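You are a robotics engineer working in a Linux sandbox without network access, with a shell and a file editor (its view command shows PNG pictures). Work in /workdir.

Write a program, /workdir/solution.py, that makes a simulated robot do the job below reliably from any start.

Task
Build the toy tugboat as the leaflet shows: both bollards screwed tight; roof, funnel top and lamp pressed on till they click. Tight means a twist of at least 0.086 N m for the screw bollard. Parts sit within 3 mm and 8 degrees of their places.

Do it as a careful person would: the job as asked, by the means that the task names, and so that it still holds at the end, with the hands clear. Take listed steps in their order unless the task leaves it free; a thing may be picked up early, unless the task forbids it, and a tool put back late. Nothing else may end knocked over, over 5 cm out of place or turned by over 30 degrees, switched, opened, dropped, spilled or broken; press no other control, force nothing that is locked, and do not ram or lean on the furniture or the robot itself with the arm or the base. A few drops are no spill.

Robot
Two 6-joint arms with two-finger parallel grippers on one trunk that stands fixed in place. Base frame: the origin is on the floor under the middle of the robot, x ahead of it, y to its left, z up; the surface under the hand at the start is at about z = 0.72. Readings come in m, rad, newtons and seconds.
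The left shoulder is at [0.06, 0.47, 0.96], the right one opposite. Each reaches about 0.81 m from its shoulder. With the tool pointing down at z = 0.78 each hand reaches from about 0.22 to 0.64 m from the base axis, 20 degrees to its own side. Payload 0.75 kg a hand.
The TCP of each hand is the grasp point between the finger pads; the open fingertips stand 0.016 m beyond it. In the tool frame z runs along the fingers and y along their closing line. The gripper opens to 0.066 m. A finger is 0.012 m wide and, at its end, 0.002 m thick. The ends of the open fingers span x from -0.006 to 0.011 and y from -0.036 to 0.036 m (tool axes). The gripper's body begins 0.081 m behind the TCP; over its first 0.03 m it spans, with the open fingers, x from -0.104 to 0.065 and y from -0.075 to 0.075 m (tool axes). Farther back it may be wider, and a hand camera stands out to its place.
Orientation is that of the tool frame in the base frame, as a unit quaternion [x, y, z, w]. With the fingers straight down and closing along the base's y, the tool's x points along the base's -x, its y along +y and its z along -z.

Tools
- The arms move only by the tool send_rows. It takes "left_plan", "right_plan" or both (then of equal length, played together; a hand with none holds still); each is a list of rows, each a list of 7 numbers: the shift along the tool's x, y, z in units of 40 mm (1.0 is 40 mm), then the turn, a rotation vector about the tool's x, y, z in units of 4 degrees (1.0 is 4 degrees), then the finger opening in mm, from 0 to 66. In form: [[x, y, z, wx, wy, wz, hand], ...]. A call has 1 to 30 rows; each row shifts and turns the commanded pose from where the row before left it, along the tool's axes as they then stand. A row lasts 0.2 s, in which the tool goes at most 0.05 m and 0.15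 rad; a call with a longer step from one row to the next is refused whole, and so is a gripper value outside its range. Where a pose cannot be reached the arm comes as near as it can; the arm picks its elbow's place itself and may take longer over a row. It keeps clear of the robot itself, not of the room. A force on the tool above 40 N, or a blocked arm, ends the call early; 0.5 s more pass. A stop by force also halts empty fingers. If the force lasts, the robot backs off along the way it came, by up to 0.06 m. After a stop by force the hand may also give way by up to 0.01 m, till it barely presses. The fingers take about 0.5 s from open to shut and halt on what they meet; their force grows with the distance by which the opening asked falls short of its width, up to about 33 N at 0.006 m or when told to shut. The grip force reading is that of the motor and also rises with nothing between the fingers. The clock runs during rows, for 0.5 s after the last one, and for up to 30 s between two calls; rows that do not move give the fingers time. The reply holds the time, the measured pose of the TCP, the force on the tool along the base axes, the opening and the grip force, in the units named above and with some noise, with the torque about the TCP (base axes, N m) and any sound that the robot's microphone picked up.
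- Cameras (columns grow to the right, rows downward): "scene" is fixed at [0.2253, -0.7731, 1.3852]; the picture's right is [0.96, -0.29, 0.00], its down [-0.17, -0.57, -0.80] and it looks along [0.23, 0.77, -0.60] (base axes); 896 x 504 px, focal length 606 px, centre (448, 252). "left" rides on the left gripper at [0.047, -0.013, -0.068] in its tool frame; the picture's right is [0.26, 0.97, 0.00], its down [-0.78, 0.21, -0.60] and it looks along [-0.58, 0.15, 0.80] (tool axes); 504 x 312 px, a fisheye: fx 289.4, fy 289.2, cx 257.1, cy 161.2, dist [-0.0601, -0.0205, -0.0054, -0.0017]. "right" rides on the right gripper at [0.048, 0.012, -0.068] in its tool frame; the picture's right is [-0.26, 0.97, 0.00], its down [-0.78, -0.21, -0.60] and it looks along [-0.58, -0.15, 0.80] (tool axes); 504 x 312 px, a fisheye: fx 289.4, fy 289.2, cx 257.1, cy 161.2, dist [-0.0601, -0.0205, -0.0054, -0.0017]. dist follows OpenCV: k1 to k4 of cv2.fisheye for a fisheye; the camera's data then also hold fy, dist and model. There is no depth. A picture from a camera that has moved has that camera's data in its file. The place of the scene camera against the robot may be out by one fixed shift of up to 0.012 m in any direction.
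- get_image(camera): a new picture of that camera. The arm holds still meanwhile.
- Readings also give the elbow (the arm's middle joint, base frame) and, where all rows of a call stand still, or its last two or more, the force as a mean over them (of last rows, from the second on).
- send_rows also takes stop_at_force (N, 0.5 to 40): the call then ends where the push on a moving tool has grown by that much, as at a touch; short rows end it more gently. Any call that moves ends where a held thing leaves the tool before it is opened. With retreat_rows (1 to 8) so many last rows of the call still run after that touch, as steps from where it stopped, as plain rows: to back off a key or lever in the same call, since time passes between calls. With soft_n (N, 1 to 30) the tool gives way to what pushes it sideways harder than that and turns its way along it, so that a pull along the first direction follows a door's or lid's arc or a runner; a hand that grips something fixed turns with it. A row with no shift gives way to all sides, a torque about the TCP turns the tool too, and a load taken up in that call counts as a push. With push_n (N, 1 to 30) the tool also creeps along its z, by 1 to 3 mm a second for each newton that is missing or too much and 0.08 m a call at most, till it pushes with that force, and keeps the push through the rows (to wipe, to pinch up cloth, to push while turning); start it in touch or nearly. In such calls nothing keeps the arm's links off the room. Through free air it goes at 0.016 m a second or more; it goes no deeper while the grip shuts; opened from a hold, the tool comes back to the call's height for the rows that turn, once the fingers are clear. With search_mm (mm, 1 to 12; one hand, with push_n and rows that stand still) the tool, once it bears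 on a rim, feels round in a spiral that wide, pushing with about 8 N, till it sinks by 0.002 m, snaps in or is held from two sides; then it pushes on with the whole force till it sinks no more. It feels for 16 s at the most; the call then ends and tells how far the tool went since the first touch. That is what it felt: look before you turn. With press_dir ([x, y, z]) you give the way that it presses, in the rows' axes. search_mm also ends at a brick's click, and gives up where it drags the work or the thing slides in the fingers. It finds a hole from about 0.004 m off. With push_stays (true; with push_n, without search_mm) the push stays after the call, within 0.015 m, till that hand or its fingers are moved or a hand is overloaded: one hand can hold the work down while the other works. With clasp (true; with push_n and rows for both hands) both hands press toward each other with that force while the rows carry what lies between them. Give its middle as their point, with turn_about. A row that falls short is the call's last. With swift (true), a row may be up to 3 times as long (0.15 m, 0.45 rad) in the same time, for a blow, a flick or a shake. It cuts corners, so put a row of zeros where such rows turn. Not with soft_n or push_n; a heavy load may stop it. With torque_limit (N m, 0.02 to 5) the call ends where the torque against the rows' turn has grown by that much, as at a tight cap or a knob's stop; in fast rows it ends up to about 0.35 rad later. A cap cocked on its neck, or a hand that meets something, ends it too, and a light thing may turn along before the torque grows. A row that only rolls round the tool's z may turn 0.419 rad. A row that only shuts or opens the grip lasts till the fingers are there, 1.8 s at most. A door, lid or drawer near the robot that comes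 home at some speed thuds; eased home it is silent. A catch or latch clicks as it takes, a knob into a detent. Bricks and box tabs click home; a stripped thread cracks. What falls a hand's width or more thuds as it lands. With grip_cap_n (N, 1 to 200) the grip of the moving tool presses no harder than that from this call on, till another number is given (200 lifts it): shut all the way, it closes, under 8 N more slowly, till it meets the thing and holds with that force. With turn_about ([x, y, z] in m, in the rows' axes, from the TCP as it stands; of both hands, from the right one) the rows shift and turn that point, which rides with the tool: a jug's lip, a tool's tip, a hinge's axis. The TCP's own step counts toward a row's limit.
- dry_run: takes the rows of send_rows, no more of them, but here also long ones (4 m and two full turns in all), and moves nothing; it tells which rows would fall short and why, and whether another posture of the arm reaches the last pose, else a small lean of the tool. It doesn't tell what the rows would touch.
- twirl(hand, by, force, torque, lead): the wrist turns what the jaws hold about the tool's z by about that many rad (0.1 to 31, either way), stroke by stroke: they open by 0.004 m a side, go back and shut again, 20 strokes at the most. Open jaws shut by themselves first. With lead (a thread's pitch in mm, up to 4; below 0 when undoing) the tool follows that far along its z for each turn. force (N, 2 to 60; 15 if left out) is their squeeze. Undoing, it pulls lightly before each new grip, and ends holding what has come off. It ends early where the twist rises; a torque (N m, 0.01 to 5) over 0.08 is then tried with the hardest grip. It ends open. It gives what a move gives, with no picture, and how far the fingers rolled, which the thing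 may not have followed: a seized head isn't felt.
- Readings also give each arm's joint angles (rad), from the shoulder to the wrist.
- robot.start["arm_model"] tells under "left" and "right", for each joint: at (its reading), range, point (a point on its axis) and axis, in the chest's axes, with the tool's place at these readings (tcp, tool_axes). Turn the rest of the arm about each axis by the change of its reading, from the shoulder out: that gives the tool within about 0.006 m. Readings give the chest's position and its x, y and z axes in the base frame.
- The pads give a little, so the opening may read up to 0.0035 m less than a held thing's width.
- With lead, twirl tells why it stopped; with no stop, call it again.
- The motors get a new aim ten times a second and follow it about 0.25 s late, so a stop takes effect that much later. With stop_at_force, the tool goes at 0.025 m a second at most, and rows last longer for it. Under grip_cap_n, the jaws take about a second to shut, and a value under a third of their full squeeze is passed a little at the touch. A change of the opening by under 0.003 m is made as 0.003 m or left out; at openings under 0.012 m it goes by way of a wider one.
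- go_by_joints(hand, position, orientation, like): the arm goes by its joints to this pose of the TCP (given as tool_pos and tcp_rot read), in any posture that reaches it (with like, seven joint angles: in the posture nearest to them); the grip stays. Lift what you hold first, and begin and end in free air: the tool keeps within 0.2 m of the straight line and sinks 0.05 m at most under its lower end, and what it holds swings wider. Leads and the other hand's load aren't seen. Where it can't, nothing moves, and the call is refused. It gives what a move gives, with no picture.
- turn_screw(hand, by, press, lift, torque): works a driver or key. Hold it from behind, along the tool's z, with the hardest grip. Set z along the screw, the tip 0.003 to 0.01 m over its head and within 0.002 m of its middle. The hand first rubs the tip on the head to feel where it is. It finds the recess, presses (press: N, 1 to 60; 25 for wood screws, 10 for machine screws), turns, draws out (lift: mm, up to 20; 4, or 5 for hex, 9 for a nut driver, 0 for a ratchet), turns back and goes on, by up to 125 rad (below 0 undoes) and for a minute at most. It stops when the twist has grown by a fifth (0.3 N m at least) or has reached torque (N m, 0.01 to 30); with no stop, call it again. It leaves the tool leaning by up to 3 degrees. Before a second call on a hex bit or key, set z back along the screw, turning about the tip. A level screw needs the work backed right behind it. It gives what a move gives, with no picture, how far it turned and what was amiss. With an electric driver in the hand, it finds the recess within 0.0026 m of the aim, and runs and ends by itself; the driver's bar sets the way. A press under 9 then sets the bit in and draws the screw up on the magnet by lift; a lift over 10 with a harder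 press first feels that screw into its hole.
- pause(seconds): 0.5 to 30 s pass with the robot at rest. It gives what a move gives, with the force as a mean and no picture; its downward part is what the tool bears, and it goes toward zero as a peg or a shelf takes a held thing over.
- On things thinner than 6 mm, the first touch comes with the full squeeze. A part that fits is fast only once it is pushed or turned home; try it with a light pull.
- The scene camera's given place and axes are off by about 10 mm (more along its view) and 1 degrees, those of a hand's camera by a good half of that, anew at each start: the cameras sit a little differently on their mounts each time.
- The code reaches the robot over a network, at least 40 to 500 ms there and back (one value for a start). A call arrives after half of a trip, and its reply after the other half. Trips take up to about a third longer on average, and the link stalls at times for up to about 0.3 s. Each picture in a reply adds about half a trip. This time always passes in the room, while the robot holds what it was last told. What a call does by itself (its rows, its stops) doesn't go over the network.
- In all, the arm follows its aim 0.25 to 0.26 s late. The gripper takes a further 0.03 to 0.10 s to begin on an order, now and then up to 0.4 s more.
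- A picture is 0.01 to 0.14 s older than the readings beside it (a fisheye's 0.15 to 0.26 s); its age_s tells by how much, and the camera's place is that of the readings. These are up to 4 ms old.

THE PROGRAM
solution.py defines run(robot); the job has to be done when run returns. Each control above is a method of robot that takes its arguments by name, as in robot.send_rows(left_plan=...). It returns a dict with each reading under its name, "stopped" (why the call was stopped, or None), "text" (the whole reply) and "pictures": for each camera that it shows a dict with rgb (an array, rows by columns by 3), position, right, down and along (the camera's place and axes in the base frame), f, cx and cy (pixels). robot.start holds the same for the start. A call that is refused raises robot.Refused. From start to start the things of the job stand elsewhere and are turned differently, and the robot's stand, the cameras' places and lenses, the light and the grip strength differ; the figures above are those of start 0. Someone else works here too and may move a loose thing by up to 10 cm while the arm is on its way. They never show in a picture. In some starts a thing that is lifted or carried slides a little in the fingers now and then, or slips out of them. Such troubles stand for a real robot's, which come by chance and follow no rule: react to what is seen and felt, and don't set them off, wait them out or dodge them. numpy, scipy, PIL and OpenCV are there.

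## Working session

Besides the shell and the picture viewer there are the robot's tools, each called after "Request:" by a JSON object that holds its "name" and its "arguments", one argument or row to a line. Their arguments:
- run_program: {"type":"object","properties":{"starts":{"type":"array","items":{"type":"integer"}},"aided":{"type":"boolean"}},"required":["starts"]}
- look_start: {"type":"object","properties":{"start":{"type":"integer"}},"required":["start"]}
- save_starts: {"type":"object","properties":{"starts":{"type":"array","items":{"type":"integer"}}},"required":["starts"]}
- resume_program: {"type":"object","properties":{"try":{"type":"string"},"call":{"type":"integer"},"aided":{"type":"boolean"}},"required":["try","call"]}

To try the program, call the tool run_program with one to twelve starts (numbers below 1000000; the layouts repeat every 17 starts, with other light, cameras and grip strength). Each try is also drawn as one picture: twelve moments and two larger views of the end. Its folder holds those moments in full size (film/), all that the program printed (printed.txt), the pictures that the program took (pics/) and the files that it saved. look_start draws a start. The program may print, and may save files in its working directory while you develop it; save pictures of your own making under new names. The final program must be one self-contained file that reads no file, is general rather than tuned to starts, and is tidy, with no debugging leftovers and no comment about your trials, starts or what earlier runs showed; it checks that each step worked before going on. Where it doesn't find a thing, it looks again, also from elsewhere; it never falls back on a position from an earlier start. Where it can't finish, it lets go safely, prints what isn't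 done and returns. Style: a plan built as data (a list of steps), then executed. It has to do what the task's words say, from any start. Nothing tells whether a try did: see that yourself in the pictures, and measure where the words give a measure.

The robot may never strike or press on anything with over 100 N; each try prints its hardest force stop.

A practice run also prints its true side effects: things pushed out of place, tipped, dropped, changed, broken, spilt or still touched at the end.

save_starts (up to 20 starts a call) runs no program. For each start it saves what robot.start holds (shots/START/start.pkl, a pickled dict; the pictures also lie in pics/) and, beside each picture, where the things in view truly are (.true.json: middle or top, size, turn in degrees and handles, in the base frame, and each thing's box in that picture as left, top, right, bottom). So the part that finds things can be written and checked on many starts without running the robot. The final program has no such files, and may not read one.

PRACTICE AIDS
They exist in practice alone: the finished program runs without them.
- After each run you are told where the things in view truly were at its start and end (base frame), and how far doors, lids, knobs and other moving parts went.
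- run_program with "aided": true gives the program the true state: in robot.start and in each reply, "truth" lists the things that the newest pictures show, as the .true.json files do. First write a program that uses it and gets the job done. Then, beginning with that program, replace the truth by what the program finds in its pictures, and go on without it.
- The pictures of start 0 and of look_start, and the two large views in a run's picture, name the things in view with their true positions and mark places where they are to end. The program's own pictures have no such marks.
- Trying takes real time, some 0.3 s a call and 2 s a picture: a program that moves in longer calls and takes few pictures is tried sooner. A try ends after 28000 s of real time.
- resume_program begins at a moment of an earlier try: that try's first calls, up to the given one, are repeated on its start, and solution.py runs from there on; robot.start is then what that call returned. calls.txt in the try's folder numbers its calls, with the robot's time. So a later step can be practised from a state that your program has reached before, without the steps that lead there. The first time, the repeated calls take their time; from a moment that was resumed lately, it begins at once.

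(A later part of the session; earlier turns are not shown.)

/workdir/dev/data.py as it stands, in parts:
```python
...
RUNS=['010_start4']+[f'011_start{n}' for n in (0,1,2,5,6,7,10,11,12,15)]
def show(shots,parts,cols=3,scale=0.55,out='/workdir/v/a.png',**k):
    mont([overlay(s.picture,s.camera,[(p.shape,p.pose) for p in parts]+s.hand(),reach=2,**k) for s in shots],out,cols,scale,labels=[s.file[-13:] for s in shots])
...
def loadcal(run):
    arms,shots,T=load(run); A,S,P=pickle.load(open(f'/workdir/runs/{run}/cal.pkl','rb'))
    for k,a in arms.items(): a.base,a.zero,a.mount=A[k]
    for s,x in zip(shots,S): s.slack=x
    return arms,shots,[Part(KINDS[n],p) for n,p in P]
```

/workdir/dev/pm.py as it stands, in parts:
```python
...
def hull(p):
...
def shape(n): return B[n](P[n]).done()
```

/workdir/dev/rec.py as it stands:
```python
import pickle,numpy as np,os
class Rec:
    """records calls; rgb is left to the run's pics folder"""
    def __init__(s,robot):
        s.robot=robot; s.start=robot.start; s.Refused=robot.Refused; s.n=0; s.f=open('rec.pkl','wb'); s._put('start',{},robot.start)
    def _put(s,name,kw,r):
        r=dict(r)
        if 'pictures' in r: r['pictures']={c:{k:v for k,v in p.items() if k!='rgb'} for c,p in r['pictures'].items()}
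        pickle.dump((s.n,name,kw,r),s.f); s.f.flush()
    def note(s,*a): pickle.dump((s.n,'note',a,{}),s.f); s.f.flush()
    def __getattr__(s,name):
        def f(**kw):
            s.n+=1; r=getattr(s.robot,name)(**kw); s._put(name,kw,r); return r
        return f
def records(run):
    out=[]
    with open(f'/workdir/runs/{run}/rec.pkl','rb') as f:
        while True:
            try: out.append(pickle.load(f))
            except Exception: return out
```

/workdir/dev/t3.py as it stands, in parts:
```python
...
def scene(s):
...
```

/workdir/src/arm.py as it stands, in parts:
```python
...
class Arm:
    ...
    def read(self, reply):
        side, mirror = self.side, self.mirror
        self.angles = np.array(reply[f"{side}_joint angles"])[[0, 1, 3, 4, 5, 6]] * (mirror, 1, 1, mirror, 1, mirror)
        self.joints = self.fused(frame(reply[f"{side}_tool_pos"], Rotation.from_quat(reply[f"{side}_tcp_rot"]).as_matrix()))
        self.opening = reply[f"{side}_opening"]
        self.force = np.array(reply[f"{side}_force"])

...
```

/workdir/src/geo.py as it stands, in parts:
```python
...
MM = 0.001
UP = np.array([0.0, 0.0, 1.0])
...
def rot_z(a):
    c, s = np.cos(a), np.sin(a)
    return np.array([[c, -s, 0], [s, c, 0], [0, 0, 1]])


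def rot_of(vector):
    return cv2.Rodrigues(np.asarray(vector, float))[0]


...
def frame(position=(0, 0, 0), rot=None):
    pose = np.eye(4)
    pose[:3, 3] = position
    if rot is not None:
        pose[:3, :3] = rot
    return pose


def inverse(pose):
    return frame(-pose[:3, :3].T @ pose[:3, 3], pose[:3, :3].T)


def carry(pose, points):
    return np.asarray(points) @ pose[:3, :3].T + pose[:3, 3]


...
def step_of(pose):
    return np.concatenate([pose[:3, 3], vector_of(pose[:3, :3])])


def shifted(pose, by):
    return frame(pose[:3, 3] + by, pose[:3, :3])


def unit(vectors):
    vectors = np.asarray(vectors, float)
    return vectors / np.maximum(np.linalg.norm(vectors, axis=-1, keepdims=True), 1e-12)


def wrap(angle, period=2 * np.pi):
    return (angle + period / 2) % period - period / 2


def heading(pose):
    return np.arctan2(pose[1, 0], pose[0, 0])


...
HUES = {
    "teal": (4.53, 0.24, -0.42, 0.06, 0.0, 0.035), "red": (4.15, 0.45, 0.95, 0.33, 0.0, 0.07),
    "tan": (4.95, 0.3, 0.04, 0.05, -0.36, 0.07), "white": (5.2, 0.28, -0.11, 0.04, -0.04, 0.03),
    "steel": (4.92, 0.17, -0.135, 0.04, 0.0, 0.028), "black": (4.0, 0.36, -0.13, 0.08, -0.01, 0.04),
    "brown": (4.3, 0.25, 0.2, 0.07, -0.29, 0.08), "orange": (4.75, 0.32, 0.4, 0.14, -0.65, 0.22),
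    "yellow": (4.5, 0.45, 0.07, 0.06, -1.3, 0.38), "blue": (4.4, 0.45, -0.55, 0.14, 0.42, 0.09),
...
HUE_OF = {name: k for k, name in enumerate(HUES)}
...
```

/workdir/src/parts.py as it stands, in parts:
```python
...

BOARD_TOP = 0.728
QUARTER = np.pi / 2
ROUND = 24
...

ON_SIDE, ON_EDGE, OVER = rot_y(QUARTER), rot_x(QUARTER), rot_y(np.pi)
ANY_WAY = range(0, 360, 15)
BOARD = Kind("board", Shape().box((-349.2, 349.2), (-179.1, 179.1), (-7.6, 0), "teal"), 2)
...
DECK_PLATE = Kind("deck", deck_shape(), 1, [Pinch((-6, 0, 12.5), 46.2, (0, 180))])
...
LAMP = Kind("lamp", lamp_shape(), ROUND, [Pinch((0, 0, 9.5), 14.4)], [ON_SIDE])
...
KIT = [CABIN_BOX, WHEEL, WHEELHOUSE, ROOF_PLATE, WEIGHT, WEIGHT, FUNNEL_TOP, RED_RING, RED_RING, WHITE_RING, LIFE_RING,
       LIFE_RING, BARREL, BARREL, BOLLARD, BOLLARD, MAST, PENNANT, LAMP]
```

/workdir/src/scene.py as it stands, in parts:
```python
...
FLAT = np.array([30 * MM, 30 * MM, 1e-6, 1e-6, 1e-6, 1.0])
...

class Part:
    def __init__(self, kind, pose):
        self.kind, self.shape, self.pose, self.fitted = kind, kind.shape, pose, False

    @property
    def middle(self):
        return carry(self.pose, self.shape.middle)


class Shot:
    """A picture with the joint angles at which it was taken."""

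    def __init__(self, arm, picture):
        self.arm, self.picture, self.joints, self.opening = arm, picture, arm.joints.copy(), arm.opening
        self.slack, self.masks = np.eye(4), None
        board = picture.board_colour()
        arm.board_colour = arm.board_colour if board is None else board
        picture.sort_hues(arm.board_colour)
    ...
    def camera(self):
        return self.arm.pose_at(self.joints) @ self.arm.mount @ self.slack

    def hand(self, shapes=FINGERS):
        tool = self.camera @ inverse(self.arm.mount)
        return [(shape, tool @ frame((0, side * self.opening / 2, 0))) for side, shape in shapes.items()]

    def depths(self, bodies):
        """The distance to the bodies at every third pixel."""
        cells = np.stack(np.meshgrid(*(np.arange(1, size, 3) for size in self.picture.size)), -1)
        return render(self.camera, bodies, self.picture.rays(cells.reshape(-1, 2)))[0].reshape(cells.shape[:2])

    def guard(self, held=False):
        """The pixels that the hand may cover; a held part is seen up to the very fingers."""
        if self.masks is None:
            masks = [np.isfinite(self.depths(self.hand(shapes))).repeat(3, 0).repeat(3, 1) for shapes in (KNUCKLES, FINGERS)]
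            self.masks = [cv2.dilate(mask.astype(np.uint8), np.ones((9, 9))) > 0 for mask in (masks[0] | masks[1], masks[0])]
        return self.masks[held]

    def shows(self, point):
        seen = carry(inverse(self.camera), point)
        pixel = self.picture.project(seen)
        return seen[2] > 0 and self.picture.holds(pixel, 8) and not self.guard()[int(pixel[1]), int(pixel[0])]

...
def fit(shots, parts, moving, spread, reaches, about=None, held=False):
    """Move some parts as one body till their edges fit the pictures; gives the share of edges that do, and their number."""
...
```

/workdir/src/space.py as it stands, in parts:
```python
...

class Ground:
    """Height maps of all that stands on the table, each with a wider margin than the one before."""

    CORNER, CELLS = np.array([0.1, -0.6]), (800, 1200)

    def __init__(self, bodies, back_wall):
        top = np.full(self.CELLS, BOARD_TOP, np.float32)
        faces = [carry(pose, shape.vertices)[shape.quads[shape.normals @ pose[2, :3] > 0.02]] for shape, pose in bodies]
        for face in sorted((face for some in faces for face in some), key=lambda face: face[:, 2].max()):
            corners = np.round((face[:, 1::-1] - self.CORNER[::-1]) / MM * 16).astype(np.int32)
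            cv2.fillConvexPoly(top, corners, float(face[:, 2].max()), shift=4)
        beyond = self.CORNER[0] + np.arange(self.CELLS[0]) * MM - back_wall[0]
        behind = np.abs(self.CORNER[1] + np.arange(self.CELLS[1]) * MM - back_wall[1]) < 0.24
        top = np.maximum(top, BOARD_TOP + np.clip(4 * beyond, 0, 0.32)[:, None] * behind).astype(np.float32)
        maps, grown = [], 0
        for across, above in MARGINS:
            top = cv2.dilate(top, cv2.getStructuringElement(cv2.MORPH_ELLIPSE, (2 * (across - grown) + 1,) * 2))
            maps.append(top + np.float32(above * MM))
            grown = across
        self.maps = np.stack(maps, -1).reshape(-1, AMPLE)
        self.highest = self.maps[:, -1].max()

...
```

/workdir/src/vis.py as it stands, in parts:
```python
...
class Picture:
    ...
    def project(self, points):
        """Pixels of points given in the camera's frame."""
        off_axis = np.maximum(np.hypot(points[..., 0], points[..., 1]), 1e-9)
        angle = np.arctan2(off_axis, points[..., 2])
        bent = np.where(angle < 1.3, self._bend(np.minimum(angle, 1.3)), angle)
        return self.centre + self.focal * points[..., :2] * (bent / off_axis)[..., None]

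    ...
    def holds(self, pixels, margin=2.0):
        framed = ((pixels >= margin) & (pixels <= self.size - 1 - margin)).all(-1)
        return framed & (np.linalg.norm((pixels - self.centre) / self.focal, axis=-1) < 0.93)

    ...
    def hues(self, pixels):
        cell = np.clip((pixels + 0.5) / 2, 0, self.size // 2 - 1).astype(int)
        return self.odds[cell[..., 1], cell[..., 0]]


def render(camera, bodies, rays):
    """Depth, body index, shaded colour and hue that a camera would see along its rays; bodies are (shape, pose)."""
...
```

View /workdir/v/a.png

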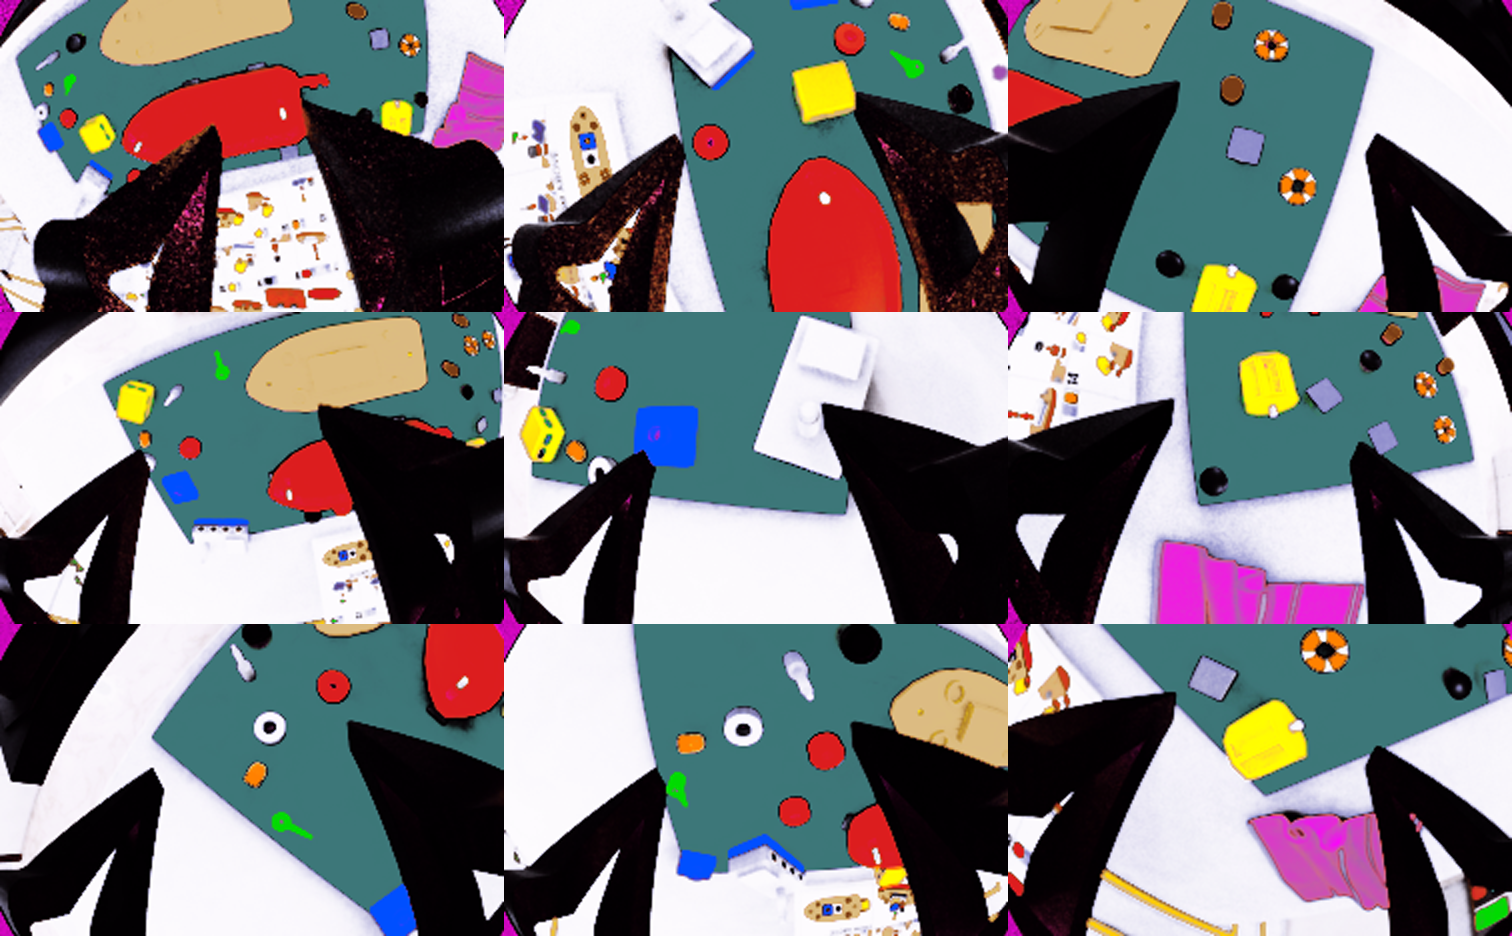

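```bash
cd /workdir; python3 - <<'E'
s=open('src/space.py').read()
old=s[s.index('class Ground:'):s.index('        beyond = self.CORNER')]
new='''def height_map(parts, corner, cells, cell, floor):
    top = np.full(cells, floor, np.float32)
    faces = [carry(part.pose, part.shape.vertices)[part.shape.quads[part.shape.normals @ part.pose[2, :3] > 0.02]] for part in parts]
    for face in sorted((face for some in faces for face in some), key=lambda face: face[:, 2].max()):
        cv2.fillConvexPoly(top, np.round((face[:, :2] - corner)[:, ::-1] / cell * 16).astype(np.int32), float(face[:, 2].max()), shift=4)
    return top


class Ground:
    """Height maps of all that stands on the table, each with a wider margin than the one before."""

    CORNER, CELLS = np.array([0.1, -0.6]), (800, 1200)

    def __init__(self, parts, back_wall, floor=BOARD_TOP):
        top = height_map(parts, self.CORNER, self.CELLS, MM, floor)
'''
s=s.replace(old,new)
open('src/space.py','w').write(s)
s=open('src/scene.py').read()
old=s[s.index('class Part:'):s.index('class Shot:')]
s=s.replace(old,'')
p=open('src/parts.py').read()
p=p.replace('ON_SIDE, ON_EDGE, OVER =',old+'ON_SIDE, ON_EDGE, OVER =').replace("BOARD_TOP = 0.728\n","BOARD_TOP, TABLE_TOP = 0.728, 0.7205\n")
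open('src/parts.py','w').write(p)
s=s.replace('''    def depths(self, bodies):
        """The distance to the bodies at every third pixel."""
        cells = np.stack(np.meshgrid(*(np.arange(1, size, 3) for size in self.picture.size)), -1)
        return render(self.camera, bodies, self.picture.rays(cells.reshape(-1, 2)))[0].reshape(cells.shape[:2])
''','''    def sketch(self, bodies):
        """The distance and the hue of the bodies at every third pixel."""
        cells = np.stack(np.meshgrid(*(np.arange(1, size, 3) for size in self.picture.size)), -1)
        depth, _, _, hue = render(self.camera, bodies, self.picture.rays(cells.reshape(-1, 2)))
        return depth.reshape(cells.shape[:2]), hue.reshape(cells.shape[:2])
''').replace("self.depths(self.hand(shapes)))","self.sketch(self.hand(shapes))[0])")
s+='''

def align(shot, parts):
    """Turn the camera of a picture till the colours of known parts roughly fall where they show."""
    _, hue = shot.sketch([(part.shape, part.pose) for part in parts])
    hue = np.where(cv2.dilate((hue >= 0).astype(np.uint8), np.ones((13, 13))) > 0, np.maximum(hue, HUE_OF["teal"]), -1)
    row, column = np.nonzero((hue >= 0) & ~shot.guard()[1::3, 1::3])
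    row, column = (index[::len(index) // 1200 + 1] for index in (row, column))
    if len(row) < 200:
        return
    rays, best = shot.picture.rays(np.column_stack([column, row]) * 3 + 1), np.zeros(3)
    for step, count in ((0.03, 9), (0.01, 7)):
        turns = best + (np.array(list(np.ndindex(count, count, count))) - count // 2) * step
        pixels = shot.picture.project(rays @ Rotation.from_rotvec(turns).as_matrix())
        cell = np.clip(pixels.astype(int), 0, shot.picture.size - 1)
        odds = shot.picture.odds[cell[..., 1] // 2, cell[..., 0] // 2, hue[row, column]]
        seen = shot.picture.holds(pixels) & ~shot.guard()[cell[..., 1], cell[..., 0]]
        best = turns[((odds * seen).sum(1) / (seen.sum(1) + 30) - 300 * (turns ** 2).sum(1)).argmax()]
    shot.slack = shot.slack @ frame(rot=rot_of(best))


class Layers:
    """What the pictures show at a few heights over a patch of the table, leaving out the parts that are known."""

    LEVELS = np.array([4, 11, 19, 32]) * MM
    patterns = {}

    def __init__(self, shots, parts, low, high, cell, floor=TABLE_TOP):
        self.low, self.cell = np.array(low), cell
        cells = tuple(((np.array(high) - low) / cell).astype(int))
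        self.floor = height_map(parts, self.low, cells, cell, floor)
        flat = self.low + np.stack(np.meshgrid(*map(np.arange, cells), indexing="ij"), -1) * cell
        points = np.concatenate([np.dstack([flat, self.floor + level]).reshape(-1, 3) for level in self.LEVELS]).astype(np.float32)
        total, weight = np.zeros((len(points), len(HUES)), np.float32), np.zeros((len(points), 1), np.float32)
        for shot in shots:
            seen = carry(inverse(shot.camera).astype(np.float32), points)
            reach = np.linalg.norm(seen, axis=1)
            index = np.flatnonzero((seen[:, 2] > 0.55 * reach) & (reach < 0.55))
            pixels = shot.picture.project(seen[index])
            inside = shot.picture.holds(pixels)
            index, pixels = index[inside], pixels[inside]
            column, row = (pixels + 0.5).astype(int).T
            depth, hue = shot.sketch([(part.shape, part.pose) for part in parts])
            known = cv2.dilate((hue[..., None] == np.arange(len(HUES))).astype(np.uint8), np.ones((3, 3)))
            known[..., HUE_OF["teal"]] = 0
            known[..., HUE_OF["steel"]] = known[..., HUE_OF["white"]] = known[..., HUE_OF["steel"]] | known[..., HUE_OF["white"]]
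            share = ((depth[row // 3, column // 3] > reach[index]) & ~shot.guard()[row, column]) * (0.2 / reach[index]) ** 3
            total[index] += shot.picture.hues(pixels) * (1 - known[row // 3, column // 3]) * (share[:, None] / 255).astype(np.float32)
            weight[index, 0] += share
        white, steel = HUE_OF["white"], HUE_OF["steel"]
        total[:, [white, steel]] = total[:, [white, steel]] @ np.array([[1, 0.2], [0.7, 1.2]], np.float32)
        self.odds = ((total + 0.02 * 0.3) / (weight + 0.02)).reshape(len(self.LEVELS), *cells, -1)
        self.seen = weight.reshape(len(self.LEVELS), *cells)[0]

    def pattern(self, kind, rest):
        """How a part shows in the layers when it is seen from all round: a zero-mean mask for each level and hue."""
        key = kind, rest, self.cell
        if key not in self.patterns:
            corners = carry(kind.rests[rest], kind.shape.vertices)
            middle = (corners.min(0) + corners.max(0)) / 2 * (1, 1, 0)
            pose, half = shifted(kind.rests[rest], -middle), int((np.hypot(*(corners - middle).T[:2]).max() + 0.01) / self.cell)
            flat = (np.array(list(np.ndindex(2 * half + 1, 2 * half + 1))) - half) * self.cell
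            masks = {}
            for k, height in enumerate(self.LEVELS[self.LEVELS < max(corners[:, 2].max() + MM, 0.005)]):
                points, shares = np.column_stack([flat, np.full(len(flat), height)]), np.zeros((len(flat), len(HUES)))
                for eye in [0.25 * UP] + [rot_z(turn * np.pi / 4) @ (0.13, 0, 0.22) for turn in range(8)]:
                    hue = render(frame(eye), [(kind.shape, pose)], unit(points - eye))[3]
                    shares += (hue[:, None] == np.arange(len(HUES))) / 9
                for hue in np.flatnonzero(shares.max(0) > 0.3):
                    mask = shares[:, hue].reshape(2 * half + 1, -1).astype(np.float32)
                    near = cv2.dilate((shares.sum(1) > 0.4).reshape(mask.shape).astype(np.uint8),
                                      cv2.getStructuringElement(cv2.MORPH_ELLIPSE, (2 * int(0.008 / self.cell) + 1,) * 2)) > 0
                    masks[k, hue] = (mask - mask[near].mean()) * near
            scale = sum((mask ** 2).sum() for mask in masks.values())
            self.patterns[key] = pose, {which: mask / scale for which, mask in masks.items()}, half
        return self.patterns[key]

    def guesses(self, kind, rest, count):
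        """The likeliest poses of a part that lies in a given way, with their scores."""
        pose, masks, half = self.pattern(kind, rest)
        on_end = abs(kind.rests[rest][2, 2]) > 0.9
        period = 360 // kind.repeats if on_end else 360
        yaws = np.arange(0, period, 15 if half * self.cell < 0.05 else 7.5 if half * self.cell < 0.1 else 5)
        best, which = np.full(self.floor.shape, -1, np.float32), np.zeros(self.floor.shape)
        for yaw in yaws:
            spin = cv2.getRotationMatrix2D((half, half), yaw, 1)
            score = sum(cv2.filter2D(self.odds[level, ..., hue], -1, cv2.warpAffine(mask, spin, mask.shape))
                        for (level, hue), mask in masks.items())
            which[score > best], best = yaw, np.maximum(best, score)
        found = []
        for _ in range(count):
            cell = np.unravel_index(best.argmax(), best.shape)
            around = tuple(slice(max(k - half // 2, 0), k + half // 2 + 1) for k in cell)
            place = (*(self.low + np.array(cell) * self.cell), np.percentile(self.floor[around], 60))
            found.append((float(best[cell]), frame(place, rot_z(np.radians(which[cell]))) @ pose))
            best[around] = -1
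        return found
'''
open('src/scene.py','w').write(s)
E
cat > dev/t19.py <<'E'
from data import *
for run in RUNS:
    if 'start10' in run: continue
    arms,shots,P=loadcal(run); hull=P[0]; deck=[p for p in P if p.kind is DECK_PLATE][0]
    board=Part(BOARD,hull.pose@frame((-0.018,-0.059,0))); t=time.time()
    q=fit(shots,[hull,deck,board],[board],FLAT,(12,6,3,2)); 
    c=hull.pose[:2,3]; Y=Layers(shots,[hull,deck,board],c+(-0.3,-0.42),c+(0.2,0.45),0.002); t1=time.time()
    print(run,np.round(q,2),step_of(inverse(hull.pose)@board.pose)/U,round(t1-t,1))
    out=[]
    for k in dict.fromkeys(KIT):
        G=Y.guesses(k,int(k is LAMP),KIT.count(k)+1); s=k.name.split()[0][:5]+' '
        for sc,pose in G:
            d=[(np.linalg.norm(p.pose[:2,3]-pose[:2,3]),abs(wrap(heading(p.pose)-heading(pose),2*np.pi/k.repeats))) for p in P if p.kind is k]
            s+=f'{sc:.2f}'+(f'({min(d)[0]*1000:.0f}'+(f',{np.degrees(min(d)[1]):.0f}' if k.repeats<24 else '')+')' if d and min(d)[0]<0.02 else '')+' '
        out.append(s)
    print('   ','| '.join(out),round(time.time()-t1,1))
E
cd dev; python3 t19.py
```

```text
010_start4 [   0.78 5710.  ] [-18.06 -60.08  -0.     0.     0.     0.  ] 1.9
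    cabin 0.80(1,178) 0.41 | paddl 0.92(0,3) 0.86 | wheel 0.84(1,1) 0.80 | roof 0.87 0.40 | balla 0.68(2,2) 0.53(0,1) 0.26 | funne 0.91 0.66 | red 0.92(1) 0.91(1) 0.25(13) | white 0.82(1) 0.40 | life 0.52(1) 0.51(0) 0.26 | barre 0.90(0) 0.83(0) 0.47(10) | bolla 0.88(1) 0.82(2) 0.73 | mast 0.76(1) 0.51 | penna 0.93(1,4) 0.77(3,161) | lamp 0.77 0.38  3.2
011_start0 [   0.78 6097.  ] [-17.97 -59.89  -0.     0.    -0.    -0.06] 1.9
    cabin 0.65(2,3) 0.53 | paddl 0.95(3,89) 0.81 | wheel 0.85 0.84(1,2) | roof 0.72 0.45 | balla 0.77(2,1) 0.30 0.30(4,1) | funne 0.79 0.67 | red 0.87(1) 0.86(1) 0.28(13) | white 0.77(1) 0.47 | life 0.48(1) 0.46(1) 0.26 | barre 0.87(1) 0.86(1) 0.41(10) | bolla 0.85 0.79(0) 0.60 | mast 0.72(2) 0.45 | penna 0.93(1,5) 0.82(3,160) | lamp 0.75 0.38  3.2
011_start1 [   0.76 5088.  ] [-18.32 -60.3   -0.     0.     0.     0.1 ] 2.0
    cabin 0.61(2,0) 0.56 | paddl 0.93(1,4) 0.85 | wheel 0.88(0,1) 0.83 | roof 0.83 0.34 | balla 0.76(2,2) 0.73(3,9) 0.30 | funne 0.73 0.68 | red 0.92(0) 0.89(2) 0.32 | white 0.58(2) 0.43 | life 0.51(0) 0.49(1) 0.19 | barre 0.85(0) 0.75(1) 0.46(11) | bolla 0.82 0.64(0) 0.59 | mast 0.73(1) 0.47 | penna 0.94(1,3) 0.78(2,168) | lamp 0.55 0.43  3.2
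011_start2 [   0.77 4674.  ] [-18.05 -60.    -0.    -0.     0.     0.02] 1.9
    cabin 0.78(2,178) 0.55 | paddl 0.89(1,1) 0.75 | wheel 0.79 0.72(0,7) | roof 0.82 0.41 | balla 0.70(2,7) 0.52(2,5) 0.30 | funne 0.66 0.64 | red 0.93(0) 0.87(1) 0.26 | white 0.81(1) 0.44 | life 0.51(2) 0.40(2) 0.26 | barre 0.87(1) 0.84(1) 0.40(9) | bolla 0.77 0.74(2) 0.53 | mast 0.72(1) 0.47 | penna 0.76(2,19) 0.71(1,116) | lamp 0.77 0.38  3.3
011_start5 [   0.81 4428.  ] [-18.35 -59.87  -0.     0.     0.     0.  ] 2.0
    cabin 0.61(6,179) 0.54 | paddl 0.99(1,1) 0.87 | wheel 0.87 0.86(1,2) | roof 0.76(0,1) 0.37 | balla 0.75(1,5) 0.57(3,1) 0.27 | funne 0.84 0.69 | red 0.90(1) 0.89(1) 0.24(13) | white 0.77(1) 0.41 | life 0.53(1) 0.48(2) 0.24 | barre 0.87(0) 0.85(1) 0.40(9) | bolla 0.88(1) 0.84(2) 0.62 | mast 0.66(1) 0.47 | penna 0.93(1,0) 0.76(3,165) | lamp 0.71 0.39  3.2
011_start6 [   0.79 4890.  ] [-18.14 -59.98  -0.     0.    -0.    -0.06] 1.9
    cabin 0.64(2,180) 0.47 | paddl 0.93(1,2) 0.80 | wheel 0.81 0.80(1,7) | roof 0.84 0.41 | balla 0.75(2,4) 0.75(1,2) 0.31 | funne 0.79 0.65 | red 0.89(1) 0.78(2) 0.37 | white 0.60 0.53 | life 0.48(1) 0.47(1) 0.27 | barre 0.82(0) 0.82(1) 0.41(11) | bolla 0.85 0.81(1) 0.64 | mast 0.76(0) 0.50 | penna 0.92(0,3) 0.76(3,153) | lamp 0.76 0.35  3.1
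011_start7 [   0.82 4660.  ] [-18.07 -60.02  -0.     0.     0.     0.01] 1.8
    cabin 0.82(1,178) 0.43 | paddl 0.87(2,8) 0.82 | wheel 0.83(0,0) 0.80 | roof 0.75 0.27 | balla 0.83(2,6) 0.54(1,6) 0.26 | funne 0.82 0.66 | red 0.90(1) 0.81(0) 0.24(13) | white 0.54 0.42(1) | life 0.54(2) 0.53(1) 0.23 | barre 0.89(2) 0.86(1) 0.44(9) | bolla 0.90 0.84(2) 0.68 | mast 0.71(1) 0.55 | penna 0.64(2,8) 0.58(4,157) | lamp 0.67 0.38  3.0
011_start11 [   0.79 4868.  ] [-17.76 -60.03  -0.     0.     0.    -0.02] 1.8
    cabin 0.69(2,179) 0.47 | paddl 0.94(1,0) 0.76 | wheel 0.83 0.69(1,6) | roof 0.83 0.32 | balla 0.77(1,4) 0.75(2,5) 0.28 | funne 0.81 0.69 | red 0.87(1) 0.83(1) 0.32 | white 0.71(0) 0.56 | life 0.54(0) 0.46(1) 0.23 | barre 0.86(1) 0.84(1) 0.42(9) | bolla 0.86 0.85(1) 0.66 | mast 0.68(1) 0.46 | penna 0.87(2,3) 0.73(3,168) | lamp 0.72 0.38  2.9
011_start12 [   0.76 5857.  ] [-17.97 -59.99  -0.     0.    -0.     0.01] 1.8
    cabin 0.50(3,1) 0.42 | paddl 0.88(1,4) 0.82 | wheel 0.82(1,6) 0.75 | roof 0.82 0.27 | balla 0.74(1,0) 0.58(0,10) 0.30 | funne 0.70 0.66 | red 0.94(1) 0.90(1) 0.22(15) | white 0.68(2) 0.55 | life 0.48(2) 0.44(1) 0.26 | barre 0.88(2) 0.82(1) 0.40(8) | bolla 0.91(1) 0.83 0.54 | mast 0.68(4) 0.60 | penna 0.81(2,1) 0.70(4,136) | lamp 0.77 0.34  3.0
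011_start15 [   0.79 4667.  ] [-18.14 -59.69  -0.    -0.    -0.     0.03] 1.8
    cabin 0.54(9,8) 0.46 | paddl 0.89(1,1) 0.85 | wheel 0.84(1,2) 0.79 | roof 0.79 0.33 | balla 0.79(2,0) 0.41(1,2) 0.32 | funne 0.94 0.66 | red 0.83(0) 0.67(1) 0.33 | white 0.49 0.47(1) | life 0.53(1) 0.51(1) 0.24 | barre 0.83(2) 0.80(1) 0.39(9) | bolla 0.85(1) 0.82(1) 0.81 | mast 0.70(1) 0.48 | penna 0.91(1,6) 0.78(2,156) | lamp 0.74 0.39  2.9
```

```bash
cd /workdir; cat >> src/scene.py <<'E'


def nearest(shots, point, count):
    return sorted((shot for shot in shots if shot.shows(point)), key=lambda shot: np.linalg.norm(shot.camera[:3, 3] - point))[:count]


def around(parts, part):
    """The parts that may hide or back a part, and the part itself."""
    return [other for other in parts if other is not part and
            np.linalg.norm(other.middle - part.middle) < other.shape.radius + part.shape.radius + 0.08] + [part]


def agreement(shots, parts, part):
    """How well the pictures show the part's colours where it should show."""
    odds, bodies = [], [(other.shape, other.pose) for other in parts]
    for shot in shots:
        corners = shot.picture.project(carry(inverse(shot.camera) @ part.pose, part.shape.vertices))
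        low, high = np.maximum(corners.min(0), 0), np.minimum(corners.max(0), shot.picture.size - 1)
        pixels = low + np.array(list(np.ndindex(22, 22))) / 21 * np.maximum(high - low, 0)
        pixels = pixels[shot.picture.holds(pixels)]
        _, owner, _, hue = render(shot.camera, bodies + shot.hand(), shot.picture.rays(pixels))
        mine = (owner == parts.index(part)) & (hue >= 0)
        shown = shot.picture.hues(pixels[mine]) @ ALIKE / 255
        odds.extend(shown[np.arange(mine.sum()), hue[mine]])
    return np.sum(odds) / (len(odds) + 10)
E
python3 - <<'E'
s=open('/workdir/src/scene.py').read()
s=s.replace('''        white, steel = HUE_OF["white"], HUE_OF["steel"]
        total[:, [white, steel]] = total[:, [white, steel]] @ np.array([[1, 0.2], [0.7, 1.2]], np.float32)
        self.odds = ((total + 0.02''','''        self.odds = ((total @ ALIKE + 0.02''')
open('/workdir/src/scene.py','w').write(s)
s=open('/workdir/src/geo.py').read()
s+='''ALIKE = np.eye(len(HUES), dtype=np.float32)
ALIKE[3:5, 3:5] = (1, 0.3), (0.8, 1.2)
'''
open('/workdir/src/geo.py','w').write(s)
E
cat > dev/t20.py <<'E'
from data import *
for run in RUNS:
    if 'start10' in run: continue
    arms,shots,P=loadcal(run); hull=P[0]; deck=[p for p in P if p.kind is DECK_PLATE][0]
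    board=Part(BOARD,hull.pose@frame((-0.018,-0.06,0))); K=[hull,deck,board]
    c=hull.pose[:2,3]; Y=Layers(shots,K,c+(-0.3,-0.42),c+(0.2,0.45),0.002); t1=time.time()
    out=[]
    for k in dict.fromkeys(KIT):
        G=Y.guesses(k,int(k is LAMP),KIT.count(k)+2); s=k.name.split()[0][:5]+' '; R=[]
        for sc,pose in G:
            V=[]
            for turn in ((0,) if k.repeats>2 and k is not LAMP else (0,np.pi) if k.repeats!=2 else (0,np.pi/2)):
                p=Part(k,pose); m=frame(p.middle); p.pose=m@frame(rot=rot_z(turn))@inverse(m)@pose
                S=nearest(shots,p.middle,5); A=around(K,p); q,n=fit(S,A,[p],FLAT*(0.2,0.2,1,1,1,0.3),(8,5,3,2)); V.append((q,agreement(S,A,p),p.pose))
            V.sort(key=lambda v:-v[0]*v[1]); R.append((V,sc))
        R.sort(key=lambda r:-r[0][0][0]*r[0][0][1])
        for V,sc in R[:KIT.count(k)+1]:
            q,ag,pose=V[0]
            d=[(np.linalg.norm(p.pose[:2,3]-pose[:2,3]),abs(wrap(heading(p.pose)-heading(pose),2*np.pi/k.repeats))) for p in P if p.kind is k]
            s+=f'{q*100:.0f}/{ag*100:.0f}'+(f'[{V[1][0]*100:.0f}/{V[1][1]*100:.0f}]' if len(V)>1 and V is R[0][0] else '')+('*' if d and min(d)[0]<0.001 and(k.repeats>20 or min(d)[1]<0.05) else f'({min(d)[0]*1000:.0f},{np.degrees(min(d)[1]):.0f})' if d and min(d)[0]<0.02 else '')+' '
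        out.append(s)
    print(run[4:],'| '.join(out),round(time.time()-t1,1))
E
cd dev; python3 t20.py
```

```text
start4 cabin 76/91[53/91]* 24/62 | paddl 80/87[20/79]* 27/56 | wheel 76/88[42/81]* 22/83 | roof 89/97[51/91] 22/63 | balla 60/59* 61/57* 21/32 | funne 85/88 29/55 | red 93/94* 93/94* 17/79(6,4) | white 90/82* 19/48 | life 81/53* 86/44* 10/26 | barre 90/74* 92/72* 93/67* | bolla 93/83* 87/86* 39/97 | mast 82/82* 13/80 | penna 82/95[24/49]* 64/81(0,165) | lamp 90/75[47/74] 40/43  6.9
start0 cabin 83/94[59/93]* 18/73 | paddl 74/90[18/81]* 23/67 | wheel 82/84[22/74]* 23/84 | roof 87/95[55/90] 84/95 | balla 66/68* 47/46* 26/35 | funne 71/78 23/57 | red 96/93* 94/91* 93/92* | white 92/79* 30/78 | life 77/49* 75/43* 14/27 | barre 88/66* 81/70* 85/67* | bolla 84/86 86/79* 45/86 | mast 82/79* 19/72 | penna 86/95[23/54]* 59/78(0,167) | lamp 89/75[48/74] 39/46  7.0
start1 cabin 82/94[57/93]* 13/78 | paddl 80/89[19/80]* 19/74 | wheel 76/88[21/80]* 22/82 | roof 85/96[48/90] 22/55 | balla 64/67* 61/64* 13/45 | funne 70/80 40/53 | red 93/95* 91/89* 18/31 | white 88/78* 15/55 | life 83/46* 76/45* 14/19 | barre 89/73* 88/74* 90/58* | bolla 90/86 91/78* 35/88 | mast 76/78* 11/58 | penna 83/96[15/57]* 53/72(0,175) | lamp 40/51[27/50] 34/46  6.9
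start2 cabin 73/94[53/94]* 16/76 | paddl 78/88[17/77]* 26/56 | wheel 76/84[27/79]* 21/82 | roof 89/97[48/92] 23/58 | balla 62/66* 62/59* 18/36 | funne 60/75 25/58 | red 84/95* 90/88* 90/89* | white 88/83* 18/58 | life 82/51(2,4) 70/44* 16/27 | barre 88/74* 89/72* 89/72* | bolla 88/81 90/75* 34/79 | mast 79/83* 18/61 | penna 72/68[23/36]* 42/63(1,127) | lamp 87/76[48/76] 34/63  7.1
start5 cabin 83/93[54/93]* 18/72 | paddl 73/89[21/83]* 26/70 | wheel 84/87[38/80]* 25/85 | roof 90/94[56/89]* 30/58 | balla 60/63* 62/56* 36/39 | funne 84/88 20/58 | red 94/95* 90/91* 8/70(7,7) | white 95/80* 19/56 | life 79/50* 77/48* 13/24 | barre 85/76* 82/73* 83/72* | bolla 82/88* 79/85* 30/96 | mast 83/76* 25/74 | penna 88/96[23/52]* 55/80(0,89) | lamp 93/70[52/68] 37/44  6.7
start6 cabin 83/94[53/94]* 18/73 | paddl 78/90[21/82]* 28/59 | wheel 88/84[36/78]* 23/87 | roof 90/98[52/93] 21/59 | balla 70/67* 62/74* 20/45 | funne 80/80 26/55 | red 96/95* 93/95* 17/31 | white 91/84* 14/63 | life 81/47(1,6) 82/42* 16/26 | barre 87/71* 87/71* 90/63* | bolla 90/84 84/82* 39/86 | mast 85/82* 11/70 | penna 85/96[20/56]* 57/76(0,133) | lamp 89/72[50/73] 37/41  6.4
start7 cabin 73/91[55/89]* 15/78 | paddl 77/88[18/76]* 19/73 | wheel 75/88[29/80]* 20/82 | roof 83/95[53/90] 17/47 | balla 73/74* 65/64* 29/51(12,0) | funne 77/85 26/52 | red 94/93* 93/93* 92/87* | white 91/79* 17/61 | life 83/52* 80/50(2,6) 16/21 | barre 87/75* 87/75* 85/72* | bolla 93/82* 82/86 28/95 | mast 76/77* 12/94 | penna 74/72[28/46]* 46/60(1,150) | lamp 86/60[55/60] 39/47  6.6
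start11 cabin 85/92[57/91]* 17/67 | paddl 73/90[22/82]* 15/67 | wheel 78/80[54/75]* 23/87 | roof 90/96[51/88] 24/58 | balla 70/74* 59/69* 21/31 | funne 85/88 25/59 | red 92/94* 90/88* 18/31 | white 94/72* 16/60 | life 77/54* 78/43(2,3) 11/24 | barre 86/71* 85/72* 84/69* | bolla 88/85* 86/86 40/97 | mast 78/77* 11/68 | penna 83/95[25/58]* 56/77(0,74) | lamp 88/64[43/64] 38/47  6.7
start12 cabin 73/93[49/94]* 18/79 | paddl 79/85[17/75]* 28/57(20,1) | wheel 67/83[23/75]* 21/78 | roof 87/98[46/93] 11/51 | balla 67/66* 60/54* 25/45(11,44) | funne 71/84 22/57 | red 92/94* 89/95* 11/37 | white 88/81* 18/59 | life 85/44(1,3) 76/39* 14/24 | barre 84/72* 83/72* 85/69* | bolla 86/86 83/85* 34/89 | mast 71/73* 15/92 | penna 75/85[22/55]* 50/70(0,141) | lamp 92/76[43/75] 35/46  6.5
start15 cabin 85/90[63/90]* 15/86 | paddl 79/91[21/82]* 20/66 | wheel 74/81[36/74]* 25/87 | roof 90/97[53/92] 23/64 | balla 67/69* 61/53* 14/44 | funne 73/87 21/52 | red 91/94* 95/88* 23/28 | white 93/80* 12/78 | life 83/43* 77/47* 16/25 | barre 90/69* 90/68* 89/69* | bolla 95/78* 90/81* 45/98 | mast 83/81* 8/52 | penna 94/96[19/51]* 59/74(0,166) | lamp 86/72[49/71] 40/40  7.0
```

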